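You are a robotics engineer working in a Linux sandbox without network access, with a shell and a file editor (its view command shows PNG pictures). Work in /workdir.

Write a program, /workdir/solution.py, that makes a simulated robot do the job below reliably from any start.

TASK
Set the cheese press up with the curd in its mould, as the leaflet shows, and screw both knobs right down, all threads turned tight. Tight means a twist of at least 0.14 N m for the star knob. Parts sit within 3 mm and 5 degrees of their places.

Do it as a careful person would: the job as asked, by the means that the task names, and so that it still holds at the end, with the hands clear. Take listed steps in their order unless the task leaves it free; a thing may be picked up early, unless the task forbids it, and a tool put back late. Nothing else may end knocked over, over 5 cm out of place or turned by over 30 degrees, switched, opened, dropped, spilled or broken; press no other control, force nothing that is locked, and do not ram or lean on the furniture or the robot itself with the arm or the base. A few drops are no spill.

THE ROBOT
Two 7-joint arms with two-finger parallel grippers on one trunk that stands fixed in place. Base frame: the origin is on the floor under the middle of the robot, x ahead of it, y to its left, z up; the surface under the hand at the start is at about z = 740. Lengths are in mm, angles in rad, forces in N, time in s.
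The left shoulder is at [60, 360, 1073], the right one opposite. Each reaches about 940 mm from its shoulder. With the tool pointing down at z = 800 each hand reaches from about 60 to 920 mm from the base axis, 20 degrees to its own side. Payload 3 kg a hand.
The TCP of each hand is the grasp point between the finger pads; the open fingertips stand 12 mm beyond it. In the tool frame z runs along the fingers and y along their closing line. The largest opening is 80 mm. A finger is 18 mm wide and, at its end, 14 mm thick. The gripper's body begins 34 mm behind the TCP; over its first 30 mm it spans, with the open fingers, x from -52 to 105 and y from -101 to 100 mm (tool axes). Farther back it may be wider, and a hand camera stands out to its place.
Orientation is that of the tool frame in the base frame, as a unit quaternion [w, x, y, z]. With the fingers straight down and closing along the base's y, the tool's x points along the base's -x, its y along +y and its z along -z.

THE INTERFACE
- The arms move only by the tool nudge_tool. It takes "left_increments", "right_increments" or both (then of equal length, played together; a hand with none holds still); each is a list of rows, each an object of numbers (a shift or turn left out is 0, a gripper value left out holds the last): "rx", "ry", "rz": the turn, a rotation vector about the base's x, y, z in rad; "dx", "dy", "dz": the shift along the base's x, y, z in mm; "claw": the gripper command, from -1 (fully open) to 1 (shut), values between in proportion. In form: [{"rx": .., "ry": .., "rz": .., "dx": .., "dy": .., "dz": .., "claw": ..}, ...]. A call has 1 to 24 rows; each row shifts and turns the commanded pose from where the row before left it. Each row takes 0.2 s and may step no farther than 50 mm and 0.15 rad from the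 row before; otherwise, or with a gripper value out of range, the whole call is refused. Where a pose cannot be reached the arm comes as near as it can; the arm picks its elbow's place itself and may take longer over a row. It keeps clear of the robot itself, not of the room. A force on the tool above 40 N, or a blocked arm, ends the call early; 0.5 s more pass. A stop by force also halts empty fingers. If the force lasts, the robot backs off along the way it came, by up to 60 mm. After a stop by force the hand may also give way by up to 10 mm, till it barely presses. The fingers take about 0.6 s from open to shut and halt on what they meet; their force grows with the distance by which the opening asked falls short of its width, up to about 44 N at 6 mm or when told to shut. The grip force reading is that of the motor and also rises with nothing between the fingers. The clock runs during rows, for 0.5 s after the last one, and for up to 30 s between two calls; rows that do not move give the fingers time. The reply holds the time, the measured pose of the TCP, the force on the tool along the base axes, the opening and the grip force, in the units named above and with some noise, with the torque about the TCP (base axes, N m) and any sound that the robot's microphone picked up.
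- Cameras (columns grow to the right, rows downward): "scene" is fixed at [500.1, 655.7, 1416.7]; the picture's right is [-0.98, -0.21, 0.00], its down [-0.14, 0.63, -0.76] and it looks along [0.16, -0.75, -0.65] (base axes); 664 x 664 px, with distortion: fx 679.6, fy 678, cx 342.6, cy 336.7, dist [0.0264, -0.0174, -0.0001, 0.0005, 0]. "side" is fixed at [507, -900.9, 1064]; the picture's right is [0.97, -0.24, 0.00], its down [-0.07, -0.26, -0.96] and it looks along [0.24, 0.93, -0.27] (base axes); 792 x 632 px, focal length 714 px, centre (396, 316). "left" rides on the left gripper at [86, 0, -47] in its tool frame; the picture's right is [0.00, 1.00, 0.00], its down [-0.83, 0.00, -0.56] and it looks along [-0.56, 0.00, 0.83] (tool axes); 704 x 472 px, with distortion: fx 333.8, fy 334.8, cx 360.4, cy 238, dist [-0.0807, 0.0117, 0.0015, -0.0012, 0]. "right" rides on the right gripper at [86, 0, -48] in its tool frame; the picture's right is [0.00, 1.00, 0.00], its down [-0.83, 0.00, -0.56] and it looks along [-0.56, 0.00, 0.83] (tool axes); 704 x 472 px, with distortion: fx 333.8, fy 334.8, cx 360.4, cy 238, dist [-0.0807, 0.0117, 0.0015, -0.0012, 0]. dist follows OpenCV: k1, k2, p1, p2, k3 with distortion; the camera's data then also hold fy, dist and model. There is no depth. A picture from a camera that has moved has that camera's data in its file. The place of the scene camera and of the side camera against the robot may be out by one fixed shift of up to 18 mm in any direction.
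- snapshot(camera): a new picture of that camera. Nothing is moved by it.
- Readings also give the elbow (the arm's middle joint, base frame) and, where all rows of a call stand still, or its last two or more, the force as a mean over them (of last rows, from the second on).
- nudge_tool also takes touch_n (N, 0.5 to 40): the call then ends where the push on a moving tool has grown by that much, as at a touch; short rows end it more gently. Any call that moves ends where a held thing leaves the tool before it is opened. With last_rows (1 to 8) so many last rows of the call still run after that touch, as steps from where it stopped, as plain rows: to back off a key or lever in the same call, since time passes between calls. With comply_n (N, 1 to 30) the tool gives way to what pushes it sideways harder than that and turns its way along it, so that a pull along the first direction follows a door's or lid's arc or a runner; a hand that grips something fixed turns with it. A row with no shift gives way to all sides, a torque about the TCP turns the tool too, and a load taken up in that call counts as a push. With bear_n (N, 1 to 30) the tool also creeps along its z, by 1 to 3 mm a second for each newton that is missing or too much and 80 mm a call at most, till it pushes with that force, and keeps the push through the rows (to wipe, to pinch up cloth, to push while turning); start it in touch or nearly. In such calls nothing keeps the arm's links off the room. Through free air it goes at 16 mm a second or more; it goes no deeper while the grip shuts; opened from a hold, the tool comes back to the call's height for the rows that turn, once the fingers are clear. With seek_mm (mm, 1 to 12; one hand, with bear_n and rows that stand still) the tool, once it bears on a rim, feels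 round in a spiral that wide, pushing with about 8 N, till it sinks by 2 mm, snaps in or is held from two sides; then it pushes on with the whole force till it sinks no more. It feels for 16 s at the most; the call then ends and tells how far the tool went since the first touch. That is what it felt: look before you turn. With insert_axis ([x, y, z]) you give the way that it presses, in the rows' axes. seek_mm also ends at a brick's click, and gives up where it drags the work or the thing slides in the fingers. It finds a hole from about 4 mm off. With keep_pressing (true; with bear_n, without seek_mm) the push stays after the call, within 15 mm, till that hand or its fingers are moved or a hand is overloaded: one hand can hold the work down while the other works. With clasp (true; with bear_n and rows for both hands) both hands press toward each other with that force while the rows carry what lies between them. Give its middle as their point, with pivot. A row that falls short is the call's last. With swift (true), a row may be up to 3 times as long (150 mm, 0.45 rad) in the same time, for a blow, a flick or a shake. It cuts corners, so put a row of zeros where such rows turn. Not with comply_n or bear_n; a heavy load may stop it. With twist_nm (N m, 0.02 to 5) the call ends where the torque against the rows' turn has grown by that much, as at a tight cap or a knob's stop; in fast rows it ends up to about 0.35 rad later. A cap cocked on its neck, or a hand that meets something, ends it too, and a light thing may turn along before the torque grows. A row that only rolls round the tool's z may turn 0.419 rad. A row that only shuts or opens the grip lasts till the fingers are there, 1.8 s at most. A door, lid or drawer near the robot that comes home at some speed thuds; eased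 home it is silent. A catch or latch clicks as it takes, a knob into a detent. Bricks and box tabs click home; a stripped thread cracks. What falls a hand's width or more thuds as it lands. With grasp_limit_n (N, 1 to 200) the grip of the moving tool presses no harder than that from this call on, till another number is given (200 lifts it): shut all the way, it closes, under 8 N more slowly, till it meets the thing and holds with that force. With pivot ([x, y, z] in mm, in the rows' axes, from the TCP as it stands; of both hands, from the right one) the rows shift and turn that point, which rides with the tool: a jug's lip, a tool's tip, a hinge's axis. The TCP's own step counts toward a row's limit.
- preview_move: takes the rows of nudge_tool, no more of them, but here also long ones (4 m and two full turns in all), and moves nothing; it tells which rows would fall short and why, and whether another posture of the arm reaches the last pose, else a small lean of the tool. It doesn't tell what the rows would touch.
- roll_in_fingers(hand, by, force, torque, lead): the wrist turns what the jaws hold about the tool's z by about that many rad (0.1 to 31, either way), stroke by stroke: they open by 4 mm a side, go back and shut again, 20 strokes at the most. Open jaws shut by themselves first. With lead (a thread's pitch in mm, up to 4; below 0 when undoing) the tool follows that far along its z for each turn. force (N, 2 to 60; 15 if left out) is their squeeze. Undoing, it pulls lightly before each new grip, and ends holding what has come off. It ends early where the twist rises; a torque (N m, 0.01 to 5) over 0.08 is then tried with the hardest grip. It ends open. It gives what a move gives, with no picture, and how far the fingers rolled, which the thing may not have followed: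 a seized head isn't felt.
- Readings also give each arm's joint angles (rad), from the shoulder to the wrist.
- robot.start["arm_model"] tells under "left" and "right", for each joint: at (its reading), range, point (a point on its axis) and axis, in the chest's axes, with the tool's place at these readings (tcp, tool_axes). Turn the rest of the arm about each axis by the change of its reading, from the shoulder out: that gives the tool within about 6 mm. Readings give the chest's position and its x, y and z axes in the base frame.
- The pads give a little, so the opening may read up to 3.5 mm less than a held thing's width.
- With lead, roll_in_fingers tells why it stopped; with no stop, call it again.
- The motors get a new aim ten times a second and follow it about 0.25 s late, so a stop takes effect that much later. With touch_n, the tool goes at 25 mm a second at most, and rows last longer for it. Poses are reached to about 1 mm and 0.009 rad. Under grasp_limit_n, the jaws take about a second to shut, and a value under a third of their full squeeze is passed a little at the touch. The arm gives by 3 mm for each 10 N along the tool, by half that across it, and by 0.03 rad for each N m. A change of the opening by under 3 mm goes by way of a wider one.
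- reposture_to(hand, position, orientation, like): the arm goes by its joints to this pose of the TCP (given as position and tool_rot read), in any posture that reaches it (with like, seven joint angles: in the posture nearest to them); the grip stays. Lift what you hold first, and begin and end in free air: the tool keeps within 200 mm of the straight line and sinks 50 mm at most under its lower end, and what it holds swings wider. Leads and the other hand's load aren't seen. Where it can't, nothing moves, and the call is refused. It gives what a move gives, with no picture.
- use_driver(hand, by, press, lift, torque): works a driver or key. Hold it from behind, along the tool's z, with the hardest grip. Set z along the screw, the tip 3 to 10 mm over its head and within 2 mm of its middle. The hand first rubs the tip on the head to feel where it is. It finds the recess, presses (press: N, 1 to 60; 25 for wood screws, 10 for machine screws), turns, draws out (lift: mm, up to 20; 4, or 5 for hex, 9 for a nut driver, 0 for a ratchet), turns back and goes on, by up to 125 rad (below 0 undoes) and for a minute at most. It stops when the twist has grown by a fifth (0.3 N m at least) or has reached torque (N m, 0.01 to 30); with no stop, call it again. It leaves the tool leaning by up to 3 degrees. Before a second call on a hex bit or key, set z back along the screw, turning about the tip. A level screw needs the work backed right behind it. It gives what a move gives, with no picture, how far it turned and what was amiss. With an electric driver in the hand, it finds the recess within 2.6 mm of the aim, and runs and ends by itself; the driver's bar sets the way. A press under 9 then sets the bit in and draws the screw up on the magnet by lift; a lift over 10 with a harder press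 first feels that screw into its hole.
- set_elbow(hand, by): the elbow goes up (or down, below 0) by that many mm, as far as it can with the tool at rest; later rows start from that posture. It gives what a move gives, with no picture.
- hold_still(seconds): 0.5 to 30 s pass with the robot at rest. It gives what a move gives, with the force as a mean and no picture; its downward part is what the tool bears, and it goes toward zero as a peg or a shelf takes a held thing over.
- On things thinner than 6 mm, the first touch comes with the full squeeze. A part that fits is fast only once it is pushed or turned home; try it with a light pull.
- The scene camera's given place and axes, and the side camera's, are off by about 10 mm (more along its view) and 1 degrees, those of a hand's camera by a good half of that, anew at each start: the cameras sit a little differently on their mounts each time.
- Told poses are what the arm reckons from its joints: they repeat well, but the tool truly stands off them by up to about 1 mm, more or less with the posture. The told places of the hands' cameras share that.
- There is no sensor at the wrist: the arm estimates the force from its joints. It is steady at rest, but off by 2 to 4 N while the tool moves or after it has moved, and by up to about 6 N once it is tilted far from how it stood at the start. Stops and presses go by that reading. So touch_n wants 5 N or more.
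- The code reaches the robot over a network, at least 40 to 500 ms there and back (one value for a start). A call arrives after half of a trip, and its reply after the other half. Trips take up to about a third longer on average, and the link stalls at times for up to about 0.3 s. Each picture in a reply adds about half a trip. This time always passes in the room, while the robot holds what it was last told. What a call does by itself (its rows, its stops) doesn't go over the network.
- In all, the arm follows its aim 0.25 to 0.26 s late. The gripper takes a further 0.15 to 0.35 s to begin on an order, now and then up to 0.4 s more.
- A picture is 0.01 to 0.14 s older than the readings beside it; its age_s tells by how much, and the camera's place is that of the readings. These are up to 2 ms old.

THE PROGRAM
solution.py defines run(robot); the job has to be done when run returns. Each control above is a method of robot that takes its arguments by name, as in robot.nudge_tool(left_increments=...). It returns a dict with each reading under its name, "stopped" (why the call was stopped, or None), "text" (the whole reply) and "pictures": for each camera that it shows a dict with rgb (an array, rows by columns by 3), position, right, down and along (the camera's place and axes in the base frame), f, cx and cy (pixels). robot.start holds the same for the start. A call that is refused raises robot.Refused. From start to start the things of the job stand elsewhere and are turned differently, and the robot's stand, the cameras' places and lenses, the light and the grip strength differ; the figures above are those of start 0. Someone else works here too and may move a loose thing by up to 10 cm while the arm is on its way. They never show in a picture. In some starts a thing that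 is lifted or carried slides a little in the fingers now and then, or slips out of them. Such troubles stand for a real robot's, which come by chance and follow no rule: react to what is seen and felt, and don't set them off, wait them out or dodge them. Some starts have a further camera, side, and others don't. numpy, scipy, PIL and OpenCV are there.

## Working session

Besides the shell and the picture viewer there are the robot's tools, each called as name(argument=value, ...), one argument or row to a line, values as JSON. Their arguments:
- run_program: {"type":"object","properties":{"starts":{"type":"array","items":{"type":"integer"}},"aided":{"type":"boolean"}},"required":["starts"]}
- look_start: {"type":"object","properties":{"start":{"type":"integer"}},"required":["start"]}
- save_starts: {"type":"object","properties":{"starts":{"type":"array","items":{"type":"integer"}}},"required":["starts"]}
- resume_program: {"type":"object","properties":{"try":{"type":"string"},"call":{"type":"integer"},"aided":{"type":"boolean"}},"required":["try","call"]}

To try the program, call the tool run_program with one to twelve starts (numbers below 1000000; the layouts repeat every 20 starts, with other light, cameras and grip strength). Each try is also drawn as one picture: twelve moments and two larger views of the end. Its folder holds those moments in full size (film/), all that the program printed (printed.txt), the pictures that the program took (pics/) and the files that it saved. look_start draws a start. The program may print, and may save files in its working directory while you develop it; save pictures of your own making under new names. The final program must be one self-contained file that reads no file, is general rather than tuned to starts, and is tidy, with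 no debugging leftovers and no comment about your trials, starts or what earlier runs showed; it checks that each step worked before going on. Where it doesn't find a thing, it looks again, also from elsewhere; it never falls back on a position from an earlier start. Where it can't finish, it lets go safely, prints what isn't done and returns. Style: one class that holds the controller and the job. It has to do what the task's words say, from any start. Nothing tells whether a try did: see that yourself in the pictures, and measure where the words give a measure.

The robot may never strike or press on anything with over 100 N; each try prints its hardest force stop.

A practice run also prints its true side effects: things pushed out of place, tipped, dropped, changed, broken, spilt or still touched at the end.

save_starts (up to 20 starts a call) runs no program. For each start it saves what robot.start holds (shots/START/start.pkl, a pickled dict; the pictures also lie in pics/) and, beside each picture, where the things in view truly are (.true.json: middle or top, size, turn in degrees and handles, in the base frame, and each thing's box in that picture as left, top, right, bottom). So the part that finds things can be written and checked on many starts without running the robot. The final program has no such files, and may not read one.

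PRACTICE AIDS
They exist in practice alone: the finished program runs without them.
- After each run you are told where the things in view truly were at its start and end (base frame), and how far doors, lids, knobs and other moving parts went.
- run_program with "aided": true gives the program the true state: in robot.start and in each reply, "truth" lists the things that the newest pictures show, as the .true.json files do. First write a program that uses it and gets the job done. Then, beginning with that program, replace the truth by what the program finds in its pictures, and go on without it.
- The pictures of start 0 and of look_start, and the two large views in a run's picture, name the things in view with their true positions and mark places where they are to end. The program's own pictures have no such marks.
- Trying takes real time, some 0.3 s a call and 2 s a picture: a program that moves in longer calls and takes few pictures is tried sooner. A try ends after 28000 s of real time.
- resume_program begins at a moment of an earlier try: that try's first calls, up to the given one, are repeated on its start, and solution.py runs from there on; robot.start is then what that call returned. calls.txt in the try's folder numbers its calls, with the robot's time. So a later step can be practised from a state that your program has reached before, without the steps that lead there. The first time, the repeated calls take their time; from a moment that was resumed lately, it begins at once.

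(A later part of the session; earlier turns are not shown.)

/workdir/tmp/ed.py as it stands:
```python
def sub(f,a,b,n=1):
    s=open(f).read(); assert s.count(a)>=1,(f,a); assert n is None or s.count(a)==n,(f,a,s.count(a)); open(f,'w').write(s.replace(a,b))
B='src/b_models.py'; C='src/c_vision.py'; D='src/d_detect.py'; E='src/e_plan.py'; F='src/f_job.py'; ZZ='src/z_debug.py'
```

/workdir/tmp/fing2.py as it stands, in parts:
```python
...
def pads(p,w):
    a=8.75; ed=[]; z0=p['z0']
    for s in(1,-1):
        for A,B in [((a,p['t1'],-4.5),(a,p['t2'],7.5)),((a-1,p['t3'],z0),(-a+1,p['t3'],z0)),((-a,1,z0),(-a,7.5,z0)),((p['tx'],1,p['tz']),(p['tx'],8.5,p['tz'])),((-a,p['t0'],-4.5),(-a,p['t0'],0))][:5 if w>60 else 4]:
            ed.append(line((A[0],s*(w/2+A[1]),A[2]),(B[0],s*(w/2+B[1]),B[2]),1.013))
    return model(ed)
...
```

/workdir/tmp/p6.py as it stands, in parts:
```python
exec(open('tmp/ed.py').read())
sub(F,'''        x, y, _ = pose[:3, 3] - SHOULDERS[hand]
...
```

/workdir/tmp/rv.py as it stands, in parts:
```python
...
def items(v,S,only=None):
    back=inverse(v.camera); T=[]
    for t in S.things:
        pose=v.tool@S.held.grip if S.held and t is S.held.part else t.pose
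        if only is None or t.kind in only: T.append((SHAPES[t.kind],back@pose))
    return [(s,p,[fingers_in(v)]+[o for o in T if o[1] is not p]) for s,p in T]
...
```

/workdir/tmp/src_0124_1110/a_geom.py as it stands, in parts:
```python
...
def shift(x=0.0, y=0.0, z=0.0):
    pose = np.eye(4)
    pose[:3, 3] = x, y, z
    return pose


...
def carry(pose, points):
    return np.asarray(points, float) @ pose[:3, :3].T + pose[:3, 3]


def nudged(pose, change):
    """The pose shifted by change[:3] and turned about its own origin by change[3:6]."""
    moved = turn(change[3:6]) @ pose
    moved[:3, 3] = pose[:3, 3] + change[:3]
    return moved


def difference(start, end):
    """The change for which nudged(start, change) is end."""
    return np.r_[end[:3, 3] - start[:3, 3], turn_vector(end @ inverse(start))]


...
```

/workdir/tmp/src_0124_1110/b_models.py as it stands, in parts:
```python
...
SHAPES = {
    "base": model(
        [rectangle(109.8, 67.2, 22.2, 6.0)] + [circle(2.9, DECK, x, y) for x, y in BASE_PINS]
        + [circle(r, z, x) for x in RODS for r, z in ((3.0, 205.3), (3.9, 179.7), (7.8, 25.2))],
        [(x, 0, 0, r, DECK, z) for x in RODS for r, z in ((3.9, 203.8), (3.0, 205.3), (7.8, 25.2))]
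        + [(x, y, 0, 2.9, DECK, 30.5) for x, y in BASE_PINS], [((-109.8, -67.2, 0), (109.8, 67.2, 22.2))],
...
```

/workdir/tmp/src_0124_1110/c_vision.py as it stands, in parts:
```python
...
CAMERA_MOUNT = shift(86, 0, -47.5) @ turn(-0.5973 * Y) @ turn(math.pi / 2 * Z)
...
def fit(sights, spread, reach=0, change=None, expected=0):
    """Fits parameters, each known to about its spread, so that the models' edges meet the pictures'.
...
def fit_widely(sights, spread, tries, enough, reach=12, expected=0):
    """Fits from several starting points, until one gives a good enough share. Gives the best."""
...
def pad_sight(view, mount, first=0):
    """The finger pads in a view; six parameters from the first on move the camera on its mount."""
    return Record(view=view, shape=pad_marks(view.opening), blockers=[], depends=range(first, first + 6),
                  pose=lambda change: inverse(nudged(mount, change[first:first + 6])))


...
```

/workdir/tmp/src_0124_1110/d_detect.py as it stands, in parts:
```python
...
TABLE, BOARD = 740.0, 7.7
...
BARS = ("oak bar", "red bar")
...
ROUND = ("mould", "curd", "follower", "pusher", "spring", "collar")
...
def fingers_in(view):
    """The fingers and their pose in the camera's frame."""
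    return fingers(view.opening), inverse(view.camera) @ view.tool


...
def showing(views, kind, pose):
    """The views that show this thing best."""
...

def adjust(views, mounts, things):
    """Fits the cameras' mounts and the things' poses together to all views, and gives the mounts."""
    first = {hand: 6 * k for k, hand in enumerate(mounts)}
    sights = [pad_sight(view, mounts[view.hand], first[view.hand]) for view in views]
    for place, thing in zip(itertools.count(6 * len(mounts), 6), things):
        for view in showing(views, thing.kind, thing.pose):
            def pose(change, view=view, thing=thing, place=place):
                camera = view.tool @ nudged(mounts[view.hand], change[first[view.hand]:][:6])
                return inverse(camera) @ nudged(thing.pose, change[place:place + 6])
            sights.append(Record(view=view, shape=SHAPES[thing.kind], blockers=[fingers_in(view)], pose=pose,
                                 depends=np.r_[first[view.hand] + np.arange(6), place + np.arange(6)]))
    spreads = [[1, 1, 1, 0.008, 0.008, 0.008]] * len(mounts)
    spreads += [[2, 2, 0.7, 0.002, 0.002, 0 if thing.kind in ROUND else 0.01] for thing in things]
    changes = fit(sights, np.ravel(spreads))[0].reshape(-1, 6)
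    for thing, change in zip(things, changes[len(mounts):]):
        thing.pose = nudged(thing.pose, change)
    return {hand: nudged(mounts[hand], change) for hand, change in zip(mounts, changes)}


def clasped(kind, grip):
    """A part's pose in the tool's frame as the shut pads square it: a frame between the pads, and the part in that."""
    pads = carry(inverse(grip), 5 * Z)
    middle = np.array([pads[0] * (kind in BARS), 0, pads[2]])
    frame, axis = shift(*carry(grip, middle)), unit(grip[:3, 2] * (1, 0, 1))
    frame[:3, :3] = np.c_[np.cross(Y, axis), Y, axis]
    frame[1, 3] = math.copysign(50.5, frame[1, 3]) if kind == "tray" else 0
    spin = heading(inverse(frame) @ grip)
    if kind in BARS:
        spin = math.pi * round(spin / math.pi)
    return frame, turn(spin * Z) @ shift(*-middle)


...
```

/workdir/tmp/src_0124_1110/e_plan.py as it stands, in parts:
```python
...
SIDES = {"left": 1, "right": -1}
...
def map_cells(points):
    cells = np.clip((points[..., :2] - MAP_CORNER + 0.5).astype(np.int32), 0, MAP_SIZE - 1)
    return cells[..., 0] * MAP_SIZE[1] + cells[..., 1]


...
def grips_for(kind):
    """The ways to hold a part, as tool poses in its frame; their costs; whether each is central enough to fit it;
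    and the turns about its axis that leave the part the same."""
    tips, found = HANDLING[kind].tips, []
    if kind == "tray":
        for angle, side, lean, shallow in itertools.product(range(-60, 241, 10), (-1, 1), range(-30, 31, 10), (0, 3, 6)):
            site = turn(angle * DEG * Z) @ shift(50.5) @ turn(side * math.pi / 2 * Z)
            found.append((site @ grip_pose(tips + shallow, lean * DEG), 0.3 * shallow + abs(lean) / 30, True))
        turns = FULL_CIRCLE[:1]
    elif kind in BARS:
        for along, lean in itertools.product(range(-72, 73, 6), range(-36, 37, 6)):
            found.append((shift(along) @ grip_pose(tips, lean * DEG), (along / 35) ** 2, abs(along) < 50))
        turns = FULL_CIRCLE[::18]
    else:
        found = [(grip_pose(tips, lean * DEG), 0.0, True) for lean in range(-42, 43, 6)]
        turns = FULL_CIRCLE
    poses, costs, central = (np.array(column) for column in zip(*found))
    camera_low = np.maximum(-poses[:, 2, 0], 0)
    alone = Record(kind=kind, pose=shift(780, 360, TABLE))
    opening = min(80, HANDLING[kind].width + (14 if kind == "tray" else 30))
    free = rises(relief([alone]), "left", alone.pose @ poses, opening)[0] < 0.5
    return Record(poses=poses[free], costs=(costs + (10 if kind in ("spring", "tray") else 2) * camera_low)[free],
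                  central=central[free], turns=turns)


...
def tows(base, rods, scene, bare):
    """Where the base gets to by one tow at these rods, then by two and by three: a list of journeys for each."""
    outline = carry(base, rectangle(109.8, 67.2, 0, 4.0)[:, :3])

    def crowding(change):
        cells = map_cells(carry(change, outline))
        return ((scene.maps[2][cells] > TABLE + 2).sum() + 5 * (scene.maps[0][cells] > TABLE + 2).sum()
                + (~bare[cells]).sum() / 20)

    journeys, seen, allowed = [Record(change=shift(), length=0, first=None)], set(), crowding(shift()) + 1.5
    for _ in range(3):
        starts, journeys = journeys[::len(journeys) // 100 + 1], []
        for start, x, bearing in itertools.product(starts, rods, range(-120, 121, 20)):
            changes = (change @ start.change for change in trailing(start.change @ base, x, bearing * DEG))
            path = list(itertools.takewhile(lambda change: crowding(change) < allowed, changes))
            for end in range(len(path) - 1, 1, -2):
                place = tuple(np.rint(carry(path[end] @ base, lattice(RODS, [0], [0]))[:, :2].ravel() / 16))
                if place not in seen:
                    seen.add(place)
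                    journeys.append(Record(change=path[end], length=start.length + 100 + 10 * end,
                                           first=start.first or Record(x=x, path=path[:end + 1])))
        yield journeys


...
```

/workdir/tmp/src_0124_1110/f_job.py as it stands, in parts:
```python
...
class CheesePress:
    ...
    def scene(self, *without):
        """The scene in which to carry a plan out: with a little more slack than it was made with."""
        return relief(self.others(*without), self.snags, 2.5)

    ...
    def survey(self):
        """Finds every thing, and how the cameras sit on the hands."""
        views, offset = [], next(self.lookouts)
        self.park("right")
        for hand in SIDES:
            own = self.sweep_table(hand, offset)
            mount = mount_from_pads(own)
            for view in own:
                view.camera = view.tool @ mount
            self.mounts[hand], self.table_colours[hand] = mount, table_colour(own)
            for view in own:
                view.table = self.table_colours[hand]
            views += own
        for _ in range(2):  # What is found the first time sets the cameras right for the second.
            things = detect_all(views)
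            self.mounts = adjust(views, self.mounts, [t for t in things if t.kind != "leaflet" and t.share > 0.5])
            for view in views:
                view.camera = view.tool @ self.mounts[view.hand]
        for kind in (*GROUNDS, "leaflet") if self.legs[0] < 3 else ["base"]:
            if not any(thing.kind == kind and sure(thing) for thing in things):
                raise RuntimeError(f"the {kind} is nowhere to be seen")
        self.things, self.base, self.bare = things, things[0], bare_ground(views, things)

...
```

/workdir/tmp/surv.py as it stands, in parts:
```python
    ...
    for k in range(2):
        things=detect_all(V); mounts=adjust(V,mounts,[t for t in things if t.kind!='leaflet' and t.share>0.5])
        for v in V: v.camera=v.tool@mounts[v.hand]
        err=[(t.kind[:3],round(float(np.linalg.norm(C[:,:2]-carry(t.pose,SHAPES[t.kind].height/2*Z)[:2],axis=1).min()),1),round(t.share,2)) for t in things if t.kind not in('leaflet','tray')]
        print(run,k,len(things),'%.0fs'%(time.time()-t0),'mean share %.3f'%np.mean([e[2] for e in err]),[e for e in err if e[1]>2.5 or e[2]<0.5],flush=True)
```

```bash
cd /workdir && export OMP_NUM_THREADS=1 && python3 - <<'E'
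exec(open('tmp/ed.py').read())
s=open(D).read()
a=s.index('def adjust(views, mounts, things):'); b=s.index('def clasped(kind, grip):')
s=s[:a]+'''def adjust(views, mounts, things, by_pads):
    """Fits the cameras' mounts and the things' poses together to all views. Gives both, and how well they fit."""
    first = {hand: 6 * k for k, hand in enumerate(mounts)}
    sights = [pad_sight(view, mounts[view.hand], first[view.hand]) for view in views if by_pads]
    for place, thing in zip(itertools.count(6 * len(mounts), 6), things):
        for view in showing(views, thing.kind, thing.pose):
            def pose(change, view=view, thing=thing, place=place):
                camera = view.tool @ nudged(mounts[view.hand], change[first[view.hand]:][:6])
                return inverse(camera) @ nudged(thing.pose, change[place:place + 6])
            sights.append(Record(view=view, shape=SHAPES[thing.kind], blockers=[fingers_in(view)], pose=pose,
                                 depends=np.r_[first[view.hand] + np.arange(6), place + np.arange(6)]))
    spreads = [[*[1 if by_pads else 4] * 3, 0.008, 0.008, 0.008]] * len(mounts)
    spreads += [[2, 2, 0.7, 0.002, 0.002, 0 if thing.kind in ROUND else 0.01] for thing in things]
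    changes, share = fit(sights, np.ravel(spreads))
    changes = changes.reshape(-1, 6)
    return Record(mounts={hand: nudged(mounts[hand], change) for hand, change in zip(mounts, changes)}, share=share,
                  things=[Record(kind=thing.kind, pose=nudged(thing.pose, change))
                          for thing, change in zip(things, changes[len(mounts):])])


def calibrate(views, mounts, things):
    """Gives the cameras' mounts, and sets the things' poses right. Where little of the pads shows they may mislead,
    so the mounts are also sought by the things alone, and only then matched to the pads."""
    plain, other = adjust(views, mounts, things, True), Record(mounts=mounts, things=things)
    for _ in range(3):
        other = adjust(views, other.mounts, other.things, False)
    for hand, mount in other.mounts.items():
        sights = [pad_sight(view, mount) for view in views if view.hand == hand]
        other.mounts[hand] = nudged(mount, fit_widely(sights, np.array([0.8, 0.6, 0.8, 0.001, 0.001, 0.001]), 8, 0.9, 7)[0])
    other = adjust(views, other.mounts, other.things, True)
    best = other if other.share > plain.share + 0.02 else plain
    for thing, better in zip(things, best.things):
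        thing.pose = better.pose
    return best.mounts


'''+s[b:]
open(D,'w').write(s)
sub(F,'''self.mounts = adjust(views, self.mounts, [t for t in things if t.kind != "leaflet" and t.share > 0.5])''','''self.mounts = calibrate(views, self.mounts, [t for t in things if t.kind != "leaflet" and t.share > 0.45])''')
s=open('tmp/surv.py').read()
s=s.replace("mounts=adjust(V,mounts,[t for t in things if t.kind!='leaflet' and t.share>0.5])","mounts=calibrate(V,mounts,[t for t in things if t.kind!='leaflet' and t.share>0.45])")
s=s.replace("[e for e in err if e[1]>2.5 or e[2]<0.5],","[e for e in err if (e[1]>2.5 and e[0] not in ('spr','col','kno')) or e[2]<0.5],[(difference(CAMERA_MOUNT,mounts[h])[:3].round(1),difference(S.mounts[h],mounts[h])[:3].round(1),round(fit([pad_sight(v,mounts[h]) for v in V if v.hand==h],np.zeros(6))[1],2)) for h in SIDES],")
open('tmp/surv.py','w').write(s)
E
(python3 tmp/surv.py 029_start170 029_start176 027_start156 029_start174 029_start178 > tmp/surv2.txt 2>&1 &)
python3 - <<'E'
exec(open('tmp/ed.py').read())
# tows stay on the table
sub(E,'''    def crowding(change):
        cells = map_cells(carry(change, outline))
        return ((scene.maps[2][cells] > TABLE + 2).sum() + 5 * (scene.maps[0][cells] > TABLE + 2).sum()
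                + (~bare[cells]).sum() / 20)

    journeys, seen, allowed = [Record(change=shift(), length=0, first=None)], set(), crowding(shift()) + 1.5
''','''    def risks(change):
        """How closely the base is crowded, and how much of it is off the ground that was seen."""
        cells = map_cells(carry(change, outline))
        astray = (~bare[cells]).mean()
        return np.array([(scene.maps[2][cells] > TABLE + 2).sum() + 5 * (scene.maps[0][cells] > TABLE + 2).sum() + 9 * astray,
                         astray])

    journeys, seen = [Record(change=shift(), length=0, first=None)], set()
    allowed = np.maximum(risks(shift()) + (1.5, 0), (0, 0.22))
''')
sub(E,"lambda change: crowding(change) < allowed, changes)","lambda change: (risks(change) <= allowed).all(), changes)")
sub(E,'''(costs + (10 if kind in ("spring", "tray") else 2) * camera_low)[free]''','''(costs + lens_cost * camera_low)[free]''')
sub(E,'''    camera_low = np.maximum(-poses[:, 2, 0], 0)
''','''    camera_low, lens_cost = np.maximum(-poses[:, 2, 0], 0), 30 if kind in BARS else 10 if kind in ("spring", "tray") else 2
''')
E
timeout 400 python3 tmp/sim.py $(seq 0 19) > tmp/simE.txt 2>&1; cat tmp/surv2.txt; diff <(sed 's/ [0-9]*s / /' tmp/simD.txt) <(sed 's/ [0-9]*s / /' tmp/simE.txt)
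```

```text
029_start170 0 17 55s mean share 0.571 [('squ', 0.8, 0.47), ('fol', 0.3, 0.49), ('pus', 2.8, 0.42), ('oak', 253.3, 0.32)] [(array([ 2.4, -0. , 15.5]), array([ 4. ,  2.3, -1.5]), 0.93), (array([-5.2, -5.7, -5.2]), array([ 0. ,  0. , -0.1]), 0.93)]
029_start170 1 17 95s mean share 0.796 [] [(array([ 2.4, -0. , 15.4]), array([ 4. ,  2.3, -1.5]), 0.93), (array([-5.2, -5.7, -5.2]), array([-0. ,  0. , -0.1]), 0.93)]
029_start176 0 17 47s mean share 0.641 [('cur', 0.4, 0.49)] [(array([-1.6,  9.2,  1.1]), array([-0., -0., -0.]), 0.91), (array([-2.1,  4. ,  4.5]), array([-0.,  0., -0.]), 0.93)]
029_start176 1 17 85s mean share 0.720 [] [(array([-1.6,  9.3,  1.1]), array([-0.,  0., -0.]), 0.91), (array([-2.1,  4. ,  4.5]), array([-0.,  0.,  0.]), 0.93)]
027_start156 0 17 65s mean share 0.534 [('peg', 48.9, 0.47), ('cur', 0.6, 0.47), ('fol', 0.5, 0.46), ('col', 53.0, 0.49), ('col', 0.8, 0.47), ('kno', 92.8, 0.46)] [(array([-5.5,  1.1, 17.3]), array([-0.,  0., -0.]), 0.95), (array([-3.9, -2.5,  9.7]), array([-0., -0., -0.]), 0.91)]
027_start156 1 17 101s mean share 0.813 [] [(array([-5.5,  1.1, 17.3]), array([-0., -0.,  0.]), 0.95), (array([-3.8, -2.5,  9.7]), array([ 0. , -0.1,  0. ]), 0.91)]
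029_start174 0 17 38s mean share 0.631 [] [(array([-5.6, -0.8,  2.4]), array([-0.,  0., -0.]), 0.93), (array([  9.1,  -1.9, -10.2]), array([-0.,  0., -0.]), 0.92)]
4c4
< 3 OK tra:L11@630,-80 mou:L4@630,-140 cur:L6@630,-120 oak:R10
---
> 3 OK tra:L11@630,-80 mou:L4@630,-140 cur:L6@630,-120 oak:R14@610,-540
8c8
< 7 OK oak:R9@610,0 red:R6@610,-20
---
> 7 OK oak:R9@610,0 red:R7@610,-20
13c13
< 12 OK tra:L10@790,280
---
> 12 OK tra:L10@790,280 oak:R13
15c15
< 14 OK pus:L0@570,360 TOW>[712. 169.]-117 TOW>[757. 136.]-142 TOW>[753. 233.]179 DRAG[-50. -50.] oak:R8@690,80
---
> 14 OK pus:L0@570,360 TOW>[712. 169.]-117 TOW>[757. 136.]-142 TOW>[753. 233.]179 DRAG[-50. -50.] oak:R8@710,80
```

```bash
cd /workdir && wc -l src/*.py && cat build.sh && grep -n "legs\[" src/f_job.py && grep -n "def " src/f_job.py
```

```text
    79 src/a_geom.py
   163 src/b_models.py
   222 src/c_vision.py
   488 src/d_detect.py
   618 src/e_plan.py
   626 src/f_job.py
   138 src/z_debug.py
  2334 total
#!/bin/bash
# build.sh [final | extra files...]
cd /workdir
if [ "$1" = final ]; then cat src/[a-y]_*.py > solution.py; else cat src/[a-z]_*.py "$@" > solution.py; fi
python3 -c "import ast;ast.parse(open('solution.py').read())" && wc -l solution.py
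177:        for kind in (*GROUNDS, "leaflet") if self.legs[0] < 3 else ["base"]:
203:        self.legs[self.progress()] += 3
596:        elif not self.fitted and self.legs[0] < LEGS_PER_STEP / 2 and (part := self.stranded()):
615:        while len(self.tightened) < len(RODS) and self.legs[self.progress()] < LEGS_PER_STEP:
616:            self.legs[self.progress()] += 1
20:def rows_through(poses, step, swing=0.14):
34:    def __init__(self, robot):
43:    def tool(self, hand):
49:    def width(self, hand):
52:    def at(self, hand, goal):
56:    def play(self, hand, rows, **options):
64:    def move(self, hand, *poses, step=30.0):
68:    def feel(self, hand, *poses, step=5.0, force=8.0):
72:    def creep(self, hand, *poses):
77:    def descend(self, hand, goal):
81:    def rise(self, hand, height):
84:    def open_to(self, hand, opening):
87:    def shut(self, hand, force):
92:    def straighten(self, hand, goal, leeway):
104:    def others(self, *parts):
107:    def scene(self, *without):
111:    def travel(self, hand, goal, high=False):
128:    def park(self, hand):
134:    def look(self, hand):
148:    def sweep_table(self, hand, offset):
159:    def survey(self):
182:    def close_up(self, pose):
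192:    def search_rounds(self):
199:    def search(self, kind, others):
215:    def find(self, kind):
229:    def forget(self, part):
236:    def support(self, kind):
239:    def seat(self, kind, x):
245:    def shift_press(self, pose):
251:    def sight_base(self, views):
262:    def sight_seat(self, views, kind, x):
276:    def holding(self):
280:    def approach(self, part, plan):
297:    def take(self, part, plan):
314:    def drag(self, part, plan):
326:    def topple(self, bar):
332:    def tow(self, plan):
352:    def make_room(self, part, x):
363:    def reach_for(self, part, x, plan, cost):
375:    def fetch(self, kind, x):
393:    def stranded(self):
399:    def gather(self, part):
405:    def let_go(self, gap):
410:    def put_aside(self):
433:    def insert(self, x, way):
439:        def over(height, aside=(0, 0)):
443:        def over_now():
446:        def sight():
471:    def check_seated(self, hand, x, home):
495:    def place(self, kind, x):
514:    def sight_knob(self, view, knob):
525:    def stroke(self, hand, knob, angle, manner):
541:    def screw_down(self, knob, x):
549:        def hold(angle):
552:        def on_lobes(highest):
584:    def progress(self):
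587:    def next_leg(self):
601:    def clear_away(self):
608:    def attempt(self, leg):
614:    def run(self):
625:def run(robot):
```

```bash
cd /workdir && cat src/f_job.py | sed -n 1,520p
```

```text
# ---------------------------------------------------------------- the controller and the job

# Each part, with the rod that it goes on, in the leaflet's order.
STEPS = [("tray", 0), ("mould", 0), ("curd", 0), ("follower", 0), ("pusher", 0), ("oak bar", 0),
         *[("spring", x) for x in RODS], ("red bar", 0), *[("collar", x) for x in RODS], *[("knob", x) for x in RODS]]
# Where the left hand's camera stands to look over the table, its heading and its lean; the right one's are mirrored.
LOOKOUTS = [((590, 10, 1090), 0.35, 0.3), ((600, 230, 1090), -0.6, 0.3), ((730, 300, 1040), 0.0, 0.12),
            ((600, 460, 1090), 0.0, 0.3)]
OTHER_LOOKOUTS = [(0, 0, 0), (45, 70, 0), (-45, -50, -20)]
PARKING = (490, 540, 1040)
LEGS_PER_STEP = 44
AWKWARD = 24
# The grip on a knob and the twist at which a stroke ends: while running it down, and while tightening it.
# The firm grip only slips over the lobes at well above the twist that counts as tight.
RUNNING, FIRM = Record(grip=20, twist=0.22), Record(grip=30, twist=1.0)


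def rows_through(poses, step, swing=0.14):
    """The rows that lead through these poses, none longer than step or turning more than swing."""
    rows = []
    for start, end in zip(poses, poses[1:]):
        change = difference(start, end)
        count = math.ceil(max(np.linalg.norm(change[:3]) / step, np.linalg.norm(change[3:]) / swing, 0.1))
        rows += [dict(zip(("dx", "dy", "dz", "rx", "ry", "rz"), map(float, change / count)))] * count
    return rows


class CheesePress:
    """Drives the two arms and does the job, leg by leg. A leg that goes wrong raises RuntimeError,
    and the next one is chosen from how things then stand."""

    def __init__(self, robot):
        self.robot, self.reading = robot, robot.start
        self.mounts, self.table_colours = {}, {}
        self.things, self.fitted, self.tightened, self.lost, self.snags = [], [], [], [], []
        self.base = self.bare = self.held = self.busy = None
        self.lookouts, self.legs = itertools.cycle(OTHER_LOOKOUTS), collections.Counter()

    # ---- moving

    def tool(self, hand):
        w, *vector = self.reading[hand + "_tool_rot"]
        pose = shift(*self.reading[hand + "_position"])
        pose[:3, :3] = Rotation.from_quat([*vector, w]).as_matrix()
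        return pose

    def width(self, hand):
        return self.reading[hand + "_grip_width"]

    def at(self, hand, goal):
        miss = difference(self.tool(hand), goal)
        return np.linalg.norm(miss[:3]) < 5 and np.linalg.norm(miss[3:]) < 0.04

    def play(self, hand, rows, **options):
        """Plays the rows and tells whether they ran to their end."""
        for first in range(0, len(rows), 24):
            self.reading = self.robot.nudge_tool(**{hand + "_increments": rows[first:first + 24]}, **options)
            if self.reading["stopped"]:
                return False
        return True

    def move(self, hand, *poses, step=30.0):
        if not self.play(hand, rows_through([self.tool(hand), *poses], step)):
            raise RuntimeError(f"the {hand} arm was stopped: {self.reading['stopped']}")

    def feel(self, hand, *poses, step=5.0, force=8.0):
        """Moves slowly, stops at a touch, and tells whether the way was free."""
        return self.play(hand, rows_through([self.tool(hand), *poses], step, 0.05), touch_n=force)

    def creep(self, hand, *poses):
        if not (self.feel(hand, *poses, step=10.0) and self.at(hand, poses[-1])):
            self.snags.append(poses[-1])
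            raise RuntimeError(f"the {hand} hand did not get through: {self.reading['stopped'] or 'it fell short'}")

    def descend(self, hand, goal):
        """Lines up over the goal and comes straight down to it."""
        self.creep(hand, *straight_up(hand, goal, max(0, (self.tool(hand) - goal)[2, 3]))[::-1])

    def rise(self, hand, height):
        self.move(hand, *straight_up(hand, self.tool(hand), height)[1:], step=8)

    def open_to(self, hand, opening):
        self.play(hand, [{"claw": float(np.clip(1 - opening / 40, -1, 1))}])

    def shut(self, hand, force):
        self.play(hand, [{"claw": 1.0}], grasp_limit_n=force)
        if force < 8:  # So light a grip builds up slowly.
            self.reading = self.robot.hold_still(seconds=3)

    def straighten(self, hand, goal, leeway):
        """Brings the arm back to the posture that the plans count on, if it has strayed from it."""
        angles = joint_angles(hand, goal)
        if abs(self.reading[hand + "_joint angles"][6] - angles[6]) > leeway or not self.at(hand, goal):
            *vector, w = Rotation.from_matrix(goal[:3, :3]).as_quat().tolist()
            with contextlib.suppress(self.robot.Refused):
                self.reading = self.robot.reposture_to(hand=hand, position=goal[:3, 3].tolist(),
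                                                       orientation=[w, *vector], like=angles)
        if not self.at(hand, goal):
            self.snags.append(goal)
            raise RuntimeError(f"the {hand} arm fell short")

    def others(self, *parts):
        return [thing for thing in self.things if not any(thing is part for part in parts)]

    def scene(self, *without):
        """The scene in which to carry a plan out: with a little more slack than it was made with."""
        return relief(self.others(*without), self.snags, 2.5)

    def travel(self, hand, goal, high=False):
        """Goes clear of everything to a pose straight over the goal, with the other arm out of the way.
        It keeps over the height of the loose parts or, if high, of the rods, wherever they may be."""
        if self.busy not in (None, hand):
            self.park(self.busy)
        self.busy, part, load = hand, None, None
        if self.held and self.held.hand == hand:
            part, skin = self.held.part, SHAPES[self.held.part.kind].skin
            load = carry(self.held.grip, skin[::len(skin) // 400 + 1])
        loose = [SHAPES[thing.kind].height for thing in self.others(part, *self.fitted) if thing.kind in PARTS]
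        floor = TABLE + 28 + max([ROD_TOP if high else 30, *loose])
        tools = route(self.scene(part), hand, self.tool(hand), goal, self.width(hand), load, floor)
        self.move(hand, *straight_up(hand, self.tool(hand), (tools[0] - self.tool(hand))[2, 3])[1:])
        self.straighten(hand, self.tool(hand), 0.5)
        self.move(hand, *tools[2:-1:2], tools[-1])
        self.straighten(hand, tools[-1], 0.15)

    def park(self, hand):
        self.travel(hand, shift(*PARKING * np.array([1, SIDES[hand], 1])) @ DOWN, high=True)
        self.busy = None

    # ---- looking

    def look(self, hand):
        """A view; if the hand holds a part that shows in it, also a new measure of how that sits in the fingers."""
        self.reading = self.robot.hold_still(seconds=0.5)
        held = self.held if self.held and self.held.hand == hand else None
        picture = self.robot.snapshot(camera=hand)["pictures"][hand]
        view = make_view(hand, picture, self.reading[hand + "_position"], self.width(hand) + bool(held))
        if hand in self.mounts:
            view.camera, view.table = view.tool @ self.mounts[hand], self.table_colours[hand]
        if held:
            grip, share = fit_held(view, held.part.kind, held.grip)
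            if share > 0.35:
                held.grip, view.load = grip, [Record(kind=held.part.kind, pose=view.tool @ grip)]
        return view

    def sweep_table(self, hand, offset):
        """Pictures of that hand's half of the table."""
        views, side = [], SIDES[hand]
        for place, yaw, lean in LOOKOUTS:
            axes = turn(side * yaw * Z) @ turn(lean * Y) @ DOWN
            self.travel(hand, shift(*np.add(place, offset) * (1, side, 1)) @ axes @ shift(*-CAMERA_MOUNT[:3, 3]), True)
            if not self.held and self.width(hand) < 75:
                self.open_to(hand, 80)
            views.append(self.look(hand))
        return views

    def survey(self):
        """Finds every thing, and how the cameras sit on the hands."""
        views, offset = [], next(self.lookouts)
        self.park("right")
        for hand in SIDES:
            own = self.sweep_table(hand, offset)
            mount = mount_from_pads(own)
            for view in own:
                view.camera = view.tool @ mount
            self.mounts[hand], self.table_colours[hand] = mount, table_colour(own)
            for view in own:
                view.table = self.table_colours[hand]
            views += own
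        for _ in range(2):  # What is found the first time sets the cameras right for the second.
            things = detect_all(views)
            self.mounts = calibrate(views, self.mounts, [t for t in things if t.kind != "leaflet" and t.share > 0.45])
            for view in views:
                view.camera = view.tool @ self.mounts[view.hand]
        for kind in (*GROUNDS, "leaflet") if self.legs[0] < 3 else ["base"]:
            if not any(thing.kind == kind and sure(thing) for thing in things):
                raise RuntimeError(f"the {kind} is nowhere to be seen")
        self.things, self.base, self.bare = things, things[0], bare_ground(views, things)

    def close_up(self, pose):
        """Pictures of a place from nearby, from two sides."""
        hand, views = "left" if pose[1, 3] > 0 else "right", []
        x, y, _ = pose[:3, 3] - SHOULDERS[hand]
        place = shift(*pose[:2, 3], max(TABLE + 120, pose[2, 3] + 90))
        for yaw in (-0.7, 0.7):
            self.travel(hand, place @ turn((math.atan2(y, x) + yaw) * Z) @ DOWN)
            views.append(self.look(hand))
        return views

    def search_rounds(self):
        """Further pictures, round by round: by the hand that is out, by the other one, and from behind the press."""
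        offset = next(self.lookouts)
        for hand in sorted(SIDES, key=lambda hand: hand != self.busy):
            yield self.sweep_table(hand, offset)
        yield [view for y in (-90, 90) for view in self.close_up(shift(100, y, 150) @ self.base.pose)]

    def search(self, kind, others):
        """Looks for a thing of that kind, apart from the others. A part must also show from nearby.
        Gives None if there is none."""
        views, tried = [], []
        self.legs[self.progress()] += 3
        for further, least, most in zip(self.search_rounds(), (0.52, 0.33, 0.45), (2, 3, 2)):
            views += further
            for thing in [guess for guess in distinct(detect_anyhow(kind, views, others), tried) if guess.share > least][:most]:
                if kind in PARTS:
                    views += self.close_up(thing.pose)
                    thing = confirm(thing, views[-2:], others)
                if sure(thing) and thing.share > 0.55:
                    return thing
                tried.append(thing)
        return max(filter(sure, tried), key=lambda thing: thing.share, default=None) if kind in FAINT else None

    def find(self, kind):
        """Looks for a missing part: over the table and then, if it is due, on its seat."""
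        due, x = STEPS[len(self.fitted)]
        if part := self.search(kind, self.things):
            self.things.append(part)
        elif kind == due:
            part = Record(kind=kind, pose=self.seat(kind, x))
            ways = {hand: seatings(self.scene(), hand, kind, part.pose) for hand in SIDES}
            hand = min(SIDES, key=lambda hand: ways[hand].costs.min())
            self.travel(hand, ways[hand].tools[ways[hand].costs.argmin()])
            self.things.append(part)
            self.fitted.append(part)
            self.check_seated(hand, x, HANDLING[kind].seat)

    def forget(self, part):
        """Gives up the place of a part that is not there, so that it is looked for anew."""
        self.things = self.others(part)
        self.fitted = [thing for thing in self.fitted if thing is not part]
        self.lost.append(part.kind)
        raise RuntimeError(f"the {part.kind} is not where it was")

    def support(self, kind):
        return next(thing for thing in (self.base, *self.fitted) if thing.kind == HANDLING[kind].support)

    def seat(self, kind, x):
        """The pose of a part at home in the press."""
        support = self.support(kind)
        under = HANDLING[support.kind].seat if support is not self.base else 0
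        return shift(*carry(support.pose, (x, 0, HANDLING[kind].seat - under))) @ turn(heading(self.base.pose) * Z)

    def shift_press(self, pose):
        """Takes a new pose for the base, and carries the fitted parts along."""
        change = shift(*pose[:3, 3]) @ turn(heading(pose) * Z) @ inverse(self.base.pose)
        for thing in (self.base, *self.fitted):
            thing.pose = change @ thing.pose

    def sight_base(self, views):
        """Measures where the base stands. If it is not near its place, it is looked for, and the leg ends."""
        if not in_sight(views, self.base, self.fitted):
            return
        pose, share = fit_base(views, self.base.pose, self.fitted)
        if share < 0.47:
            if found := self.search("base", []):
                self.shift_press(found.pose @ turn(math.pi * (found.pose[:3, 0] @ self.base.pose[:3, 0] < 0) * Z))
            raise RuntimeError("the base was not where it had been")
        self.shift_press(pose)

    def sight_seat(self, views, kind, x):
        """Measures where the press stands, and then the very thing that the part goes into or over."""
        support, before = self.support(kind), self.base.pose
        self.sight_base(views)
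        if HANDLING[kind].entry == ROD_TOP:
            starts = [pose for pose in (self.base.pose, before) if np.linalg.norm((pose - self.base.pose)[:3, 3]) < 2.5]
            fits = [fit_rod_tops(views, pose, [x] if x else RODS) for pose in starts]
            self.shift_press(max(fits, key=lambda entry: entry[1])[0])
        elif support is not self.base:
            support.pose = fit_standing(views, support.kind, support.pose, [self.base, *self.fitted[:-2]],
                                        [1, 1, 0.5, 0.001, 0.001, 0.01 * (support.kind == "tray")], 1)[0]

    # ---- taking parts

    def holding(self):
        width, squash = self.width(self.held.hand), 14 if self.held.part.kind == "curd" else 5.5
        return width > 0.4 and -squash < width - self.held.width < 3.5

    def approach(self, part, plan):
        """Comes down over a part and looks at it twice on the way.
        Gives the planned tool pose, set right by those looks, or None if the part lies too differently."""
        hand, planned, views = plan.hand, part.pose, []
        self.travel(hand, raised(plan.tool, 75))
        self.open_to(hand, plan.opening)
        for height in (75, 42):
            self.descend(hand, raised(part.pose @ inverse(planned) @ plan.tool, height))
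            views.append(self.look(hand))
            found = settle(part.kind, part.pose, views, self.others(part))
            if found.share < 0.42 or fit_standing(views[-1:], part.kind, found.pose, [self.base], np.zeros(6), 1)[1] < 0.3:
                self.forget(part)
            part.pose = found.pose
            if np.abs(difference(planned, part.pose) / (5, 5, 4, 0.1, 0.1, 0.3)).max() > 1:
                return None
        return part.pose @ inverse(planned) @ plan.tool

    def take(self, part, plan):
        hand, tool = plan.hand, self.approach(part, plan)
        if tool is None:
            return
        self.creep(hand, raised(tool, 38), tool)
        frame, local = clasped(part.kind, inverse(self.tool(hand)) @ part.pose)
        self.shut(hand, HANDLING[part.kind].force)
        self.held = Record(hand=hand, part=part, grip=frame @ local, width=plan.width or HANDLING[part.kind].width,
                           taken=tool, spot=plan.spot, stance=plan.stance, tries=0)
        if not self.holding():
            self.held = None
            self.open_to(hand, plan.opening)
            self.snags.append(tool)
            raise RuntimeError(f"the fingers missed the {part.kind}")
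        self.rise(hand, 25)
        self.look(hand)

    def drag(self, part, plan):
        """Presses on a part with the fingertips and draws it along."""
        hand, tool = plan.hand, self.approach(part, plan)
        if tool is None:
            return
        self.creep(hand, raised(tool, 10))
        self.feel(hand, raised(tool, -6), step=2.0, force=6.0)
        self.play(hand, rows_through([change @ tool for change in plan.path], 4.5), bear_n=8, insert_axis=[0, 0, -1])
        there = shift(*(self.tool(hand) - tool)[:2, 3]) @ part.pose
        part.pose = resting(part.kind, way_of(part.kind, there), there, self.things, (0, 0))
        self.rise(hand, 40)

    def topple(self, bar):
        plan = plan_toppling(bar, self.others(bar), self.snags)
        if np.isfinite(plan.cost):
            self.drag(bar, plan)
        self.forget(bar)

    def tow(self, plan):
        """Lifts one end of the press a little by its rod, and draws it along."""
        hand, grip = plan.hand, inverse(self.base.pose) @ plan.tool
        self.travel(hand, raised(plan.tool, 40))
        self.open_to(hand, plan.opening)
        self.descend(hand, raised(plan.tool, 40))
        self.sight_seat([self.look(hand)], "knob", plan.x)
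        tool = self.base.pose @ grip
        self.descend(hand, tool)
        self.shut(hand, 200)
        lifted = shift(*carry(turn(heading(self.base.pose) * Z), (-math.copysign(5, plan.x), 0, 10))) @ tool
        if self.width(hand) > 4:
            self.play(hand, rows_through([tool, *[change @ lifted for change in plan.path], plan.path[-1] @ tool], 5.5))
        made = min(plan.path, key=lambda change: np.linalg.norm((change @ tool - self.tool(hand))[:2, 3]))
        self.shift_press(made @ self.base.pose)
        self.snags.clear()
        self.open_to(hand, plan.opening)
        self.rise(hand, 45)
        self.sight_base([self.look(hand)])

    def make_room(self, part, x):
        """Draws a flat part into reach, or the press to a handier place. Tells whether there was a way to."""
        others, press = self.others(part), [self.base, *self.fitted]
        flat = part.kind in PRESS_POINTS and not way_of(part.kind, part.pose).tip
        if flat and (plan := plan_drag(part, others, self.bare, self.snags)):
            self.drag(part, plan)
        elif plan := plan_tow(press, RODS[len(self.tightened):], part, self.seat(part.kind, x),
                              self.others(part, *press), self.bare, self.snags):
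            self.tow(plan)
        return plan is not None

    def reach_for(self, part, x, plan, cost):
        """Takes a part by this plan or, where the cost is high, does something that lowers it."""
        if cost > AWKWARD and self.make_room(part, x):
            return
        loose = [thing for thing in self.others(part, *self.fitted) if thing.kind in PARTS]
        if np.isfinite(cost):
            self.take(part, plan)
        elif plan := plan_clearing(loose, [self.base.pose, part.pose], self.things, self.bare, self.snags):
            self.take(plan.part, plan)
        else:
            self.forget(part)

    def fetch(self, kind, x):
        """Takes a part of that kind, or does what is needed before it can be taken."""
        seat = self.seat(kind, x)
        part = min((thing for thing in self.others(*self.fitted) if thing.kind == kind), default=None,
                   key=lambda thing: np.linalg.norm((thing.pose - seat)[:2, 3]))
        if part is None:
            self.find(kind)
        elif not way_of(kind, part.pose).tip:
            plan = plan_move(part, seat, self.others(part), self.bare, self.snags)
            costs = [plan_strokes(relief(self.things), self.base.pose @ shift(rod, 0, KNOB_DOWN)).cost
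                     for rod in RODS[len(self.tightened):] if kind == "knob"]
            self.reach_for(part, x, plan, max([plan.cost, *costs]))
        elif kind in BARS:
            self.topple(part)
        else:
            plan = plan_righting(part, self.others(part), self.bare, self.snags)
            self.reach_for(part, x, plan, plan.cost)

    def stranded(self):
        """A small part that will be out of reach behind the press once the oak bar is on; None if there is none."""
        fixed = [thing for thing in self.things if thing.kind not in PARTS]
        fixed.append(Record(kind="oak bar", pose=self.seat("oak bar", 0)))
        return next((part for part in self.things if PARTS.get(part.kind) == 2 and pick_cost(part, fixed, ()) == math.inf), None)

    def gather(self, part):
        plan = plan_clearing([part], [self.base.pose, part.pose], self.things, self.bare, self.snags)
        self.reach_for(part, RODS[0], plan, plan.cost if plan else math.inf)

    # ---- leaving parts

    def let_go(self, gap):
        held, self.held = self.held, None
        held.part.pose = self.tool(held.hand) @ held.grip
        self.open_to(held.hand, held.width + gap)

    def put_aside(self):
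        """Sets the held part down: on the spot chosen for it, or else on the handiest free one."""
        held, hand, part = self.held, self.held.hand, self.held.part
        scene, spots = self.scene(part), [held.spot]
        if held.spot is None:
            spots = free_spots(scene, part.kind, self.others(part), self.bare)
            spots = sorted(spots, key=lambda spot: np.linalg.norm((spot - self.tool(hand))[:2, 3]))[:300:3]
        held.spot, grips = None, held.stance @ inverse(held.grip)[None]
        ways = [set_downs(scene, hand, part.kind, spot, grips, held.width, 2.5 * held.tries) for spot in spots]
        way = min(ways, key=lambda way: way.costs[0], default=None)
        if way is None or not np.isfinite(way.costs[0]):
            raise RuntimeError(f"there is no place to put the {part.kind}")
        spot = way.tools[0] @ held.grip
        self.travel(hand, raised(way.tools[0], 30))
        self.descend(hand, raised(way.tools[0], 22))
        self.look(hand)
        self.feel(hand, raised(spot @ inverse(held.grip), way.rises[0] + 0.5), step=3.0, force=6.0)
        self.let_go(12)
        if held.stance[2, 2] < 0.999:  # It tips over by itself, and is looked for anew.
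            self.things, self.lost = self.others(part), [*self.lost, part.kind]
            self.reading = self.robot.hold_still(seconds=1)
        self.rise(hand, 35)

    def insert(self, x, way):
        """Brings the held part over its place, lines it up by sight and lowers it home."""
        held, hand, kind, views = self.held, self.held.hand, self.held.part.kind, []
        how, spin = HANDLING[kind], inverse(self.seat(kind, x)) @ way.tools[0] @ held.grip
        top = max(how.entry, how.seat + way.rises[0])

        def over(height, aside=(0, 0)):
            tool = raised(self.seat(kind, x) @ spin @ inverse(held.grip), height - how.seat)
            return nudged(tool, np.r_[aside @ unit(tool[:3, :2].T * (1, 1, 0)), 0, 0, 0])

        def over_now():
            return how.seat + (self.tool(hand) - over(how.seat))[2, 3]

        def sight():
            views.append(self.look(hand))
            if not views[-1].load:
                raise RuntimeError(f"the {kind} does not show in the fingers")
            self.sight_seat(views[-3:], kind, x)

        for aside in ((20, 55), (20, -55)) if kind in BARS else [(0, 0)]:
            self.travel(hand, over(top + 35, aside))
            sight()
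        for height in (top + 45, top + 9) if over_now() > top + 70 else [top + 9]:
            self.descend(hand, over(height))
            sight()
        for aside in (0, 0, 1.5, -1.5, 3, -3):
            needed = rises(self.scene(held.part), hand, over(how.seat)[None], how.width + 7)[1, 0]
            goal = how.seat + np.clip(needed, 0.3 if kind in ("tray", "mould", "knob") else 1.2, way.rises[0] + 3)
            self.creep(hand, over(top + 4, (aside, 0)))
            if self.feel(hand, over(max(goal, how.entry - 8), (aside, 0)), step=2.0, force=6.0) and goal < how.entry - 8:
                self.feel(hand, over(goal), step=4.0, force=12.0)
            if over_now() < min(goal + 3, how.entry - 3):
                return
            self.rise(hand, top + 8 - over_now())
            views.clear()
            sight()
        raise RuntimeError(f"the {kind} does not go in")

    def check_seated(self, hand, x, home):
        """Backs off and looks whether the newest part rests on its seat, at that height over the base's underside."""
        *around, part = self.base, *self.fitted
        kind, views, how = part.kind, [], HANDLING[part.kind]
        leeway = 8 if kind in ("curd", "spring") else 3.5  # These show poorly; the part on top of them tells more.
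        spread = np.array([1, 1, 1.5, 0.01, 0.01, 0 if kind in ROUND else 0.15 if kind == "knob" else 0.02])
        part.pose = shift(*self.seat(kind, x)[:2, 3], self.base.pose[2, 3] + home) @ turn(heading(part.pose) * Z)
        for _ in range(2):
            self.rise(hand, 35)
            views.append(self.look(hand))
            self.sight_base(views)
            pose, share = fit_standing(views, kind, part.pose, around, spread)
            for height in steps(0, how.entry - home, 5) if share < 0.62 else ():
                other = fit_standing(views, kind, raised(part.pose, height), around, spread * (2, 2, 2, 6, 6, 2), 6)
                pose, share = other if other[1] > share + 0.08 else (pose, share)
            miss = difference(part.pose, pose)
            if share > 0.4 and np.abs(miss[:5] / (leeway, leeway, leeway, 0.08, 0.08)).max() < 1:
                part.pose = pose if leeway < 5 else part.pose
                return
        if share < 0.4:
            self.forget(part)
        self.fitted.pop().pose = pose
        raise RuntimeError(f"the {kind} is not down on its seat")

    def place(self, kind, x):
        """Fits the held part, or puts it aside to be taken anew."""
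        held, hand, part, seat = self.held, self.held.hand, self.held.part, self.seat(kind, x)
        self.reading, held.tries = self.robot.hold_still(seconds=0.5), held.tries + 1
        if self.holding():
            due = part.kind == kind and held.spot is None and held.tries < 3
            way = due and seatings(self.scene(part), hand, kind, seat, inverse(held.grip)[None])
            if not (due and np.isfinite(way.costs[0])):
                self.put_aside()
                return
            self.insert(x, way)
        else:
            self.snags.append(held.taken)
        self.let_go(7)
        if part.kind != kind or np.linalg.norm((part.pose - self.seat(kind, x))[:2, 3]) > 15:
            self.forget(part)
        self.fitted.append(part)
        self.check_seated(hand, x, HANDLING[kind].seat)

    def sight_knob(self, view, knob):
        """Measures how a knob stands on its rod. Gives how far it is turned back from what was thought,
        or None if it does not show there."""
        pose, share = max((fit_standing([view], "knob", knob.pose @ turn(k * LOBE / 4 * Z), [self.base],
                                        [1, 1, 0.4, 0.002, 0.002, 0.1], 2) for k in range(4)), key=lambda entry: entry[1])
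        if share < 0.4:
            return None
```

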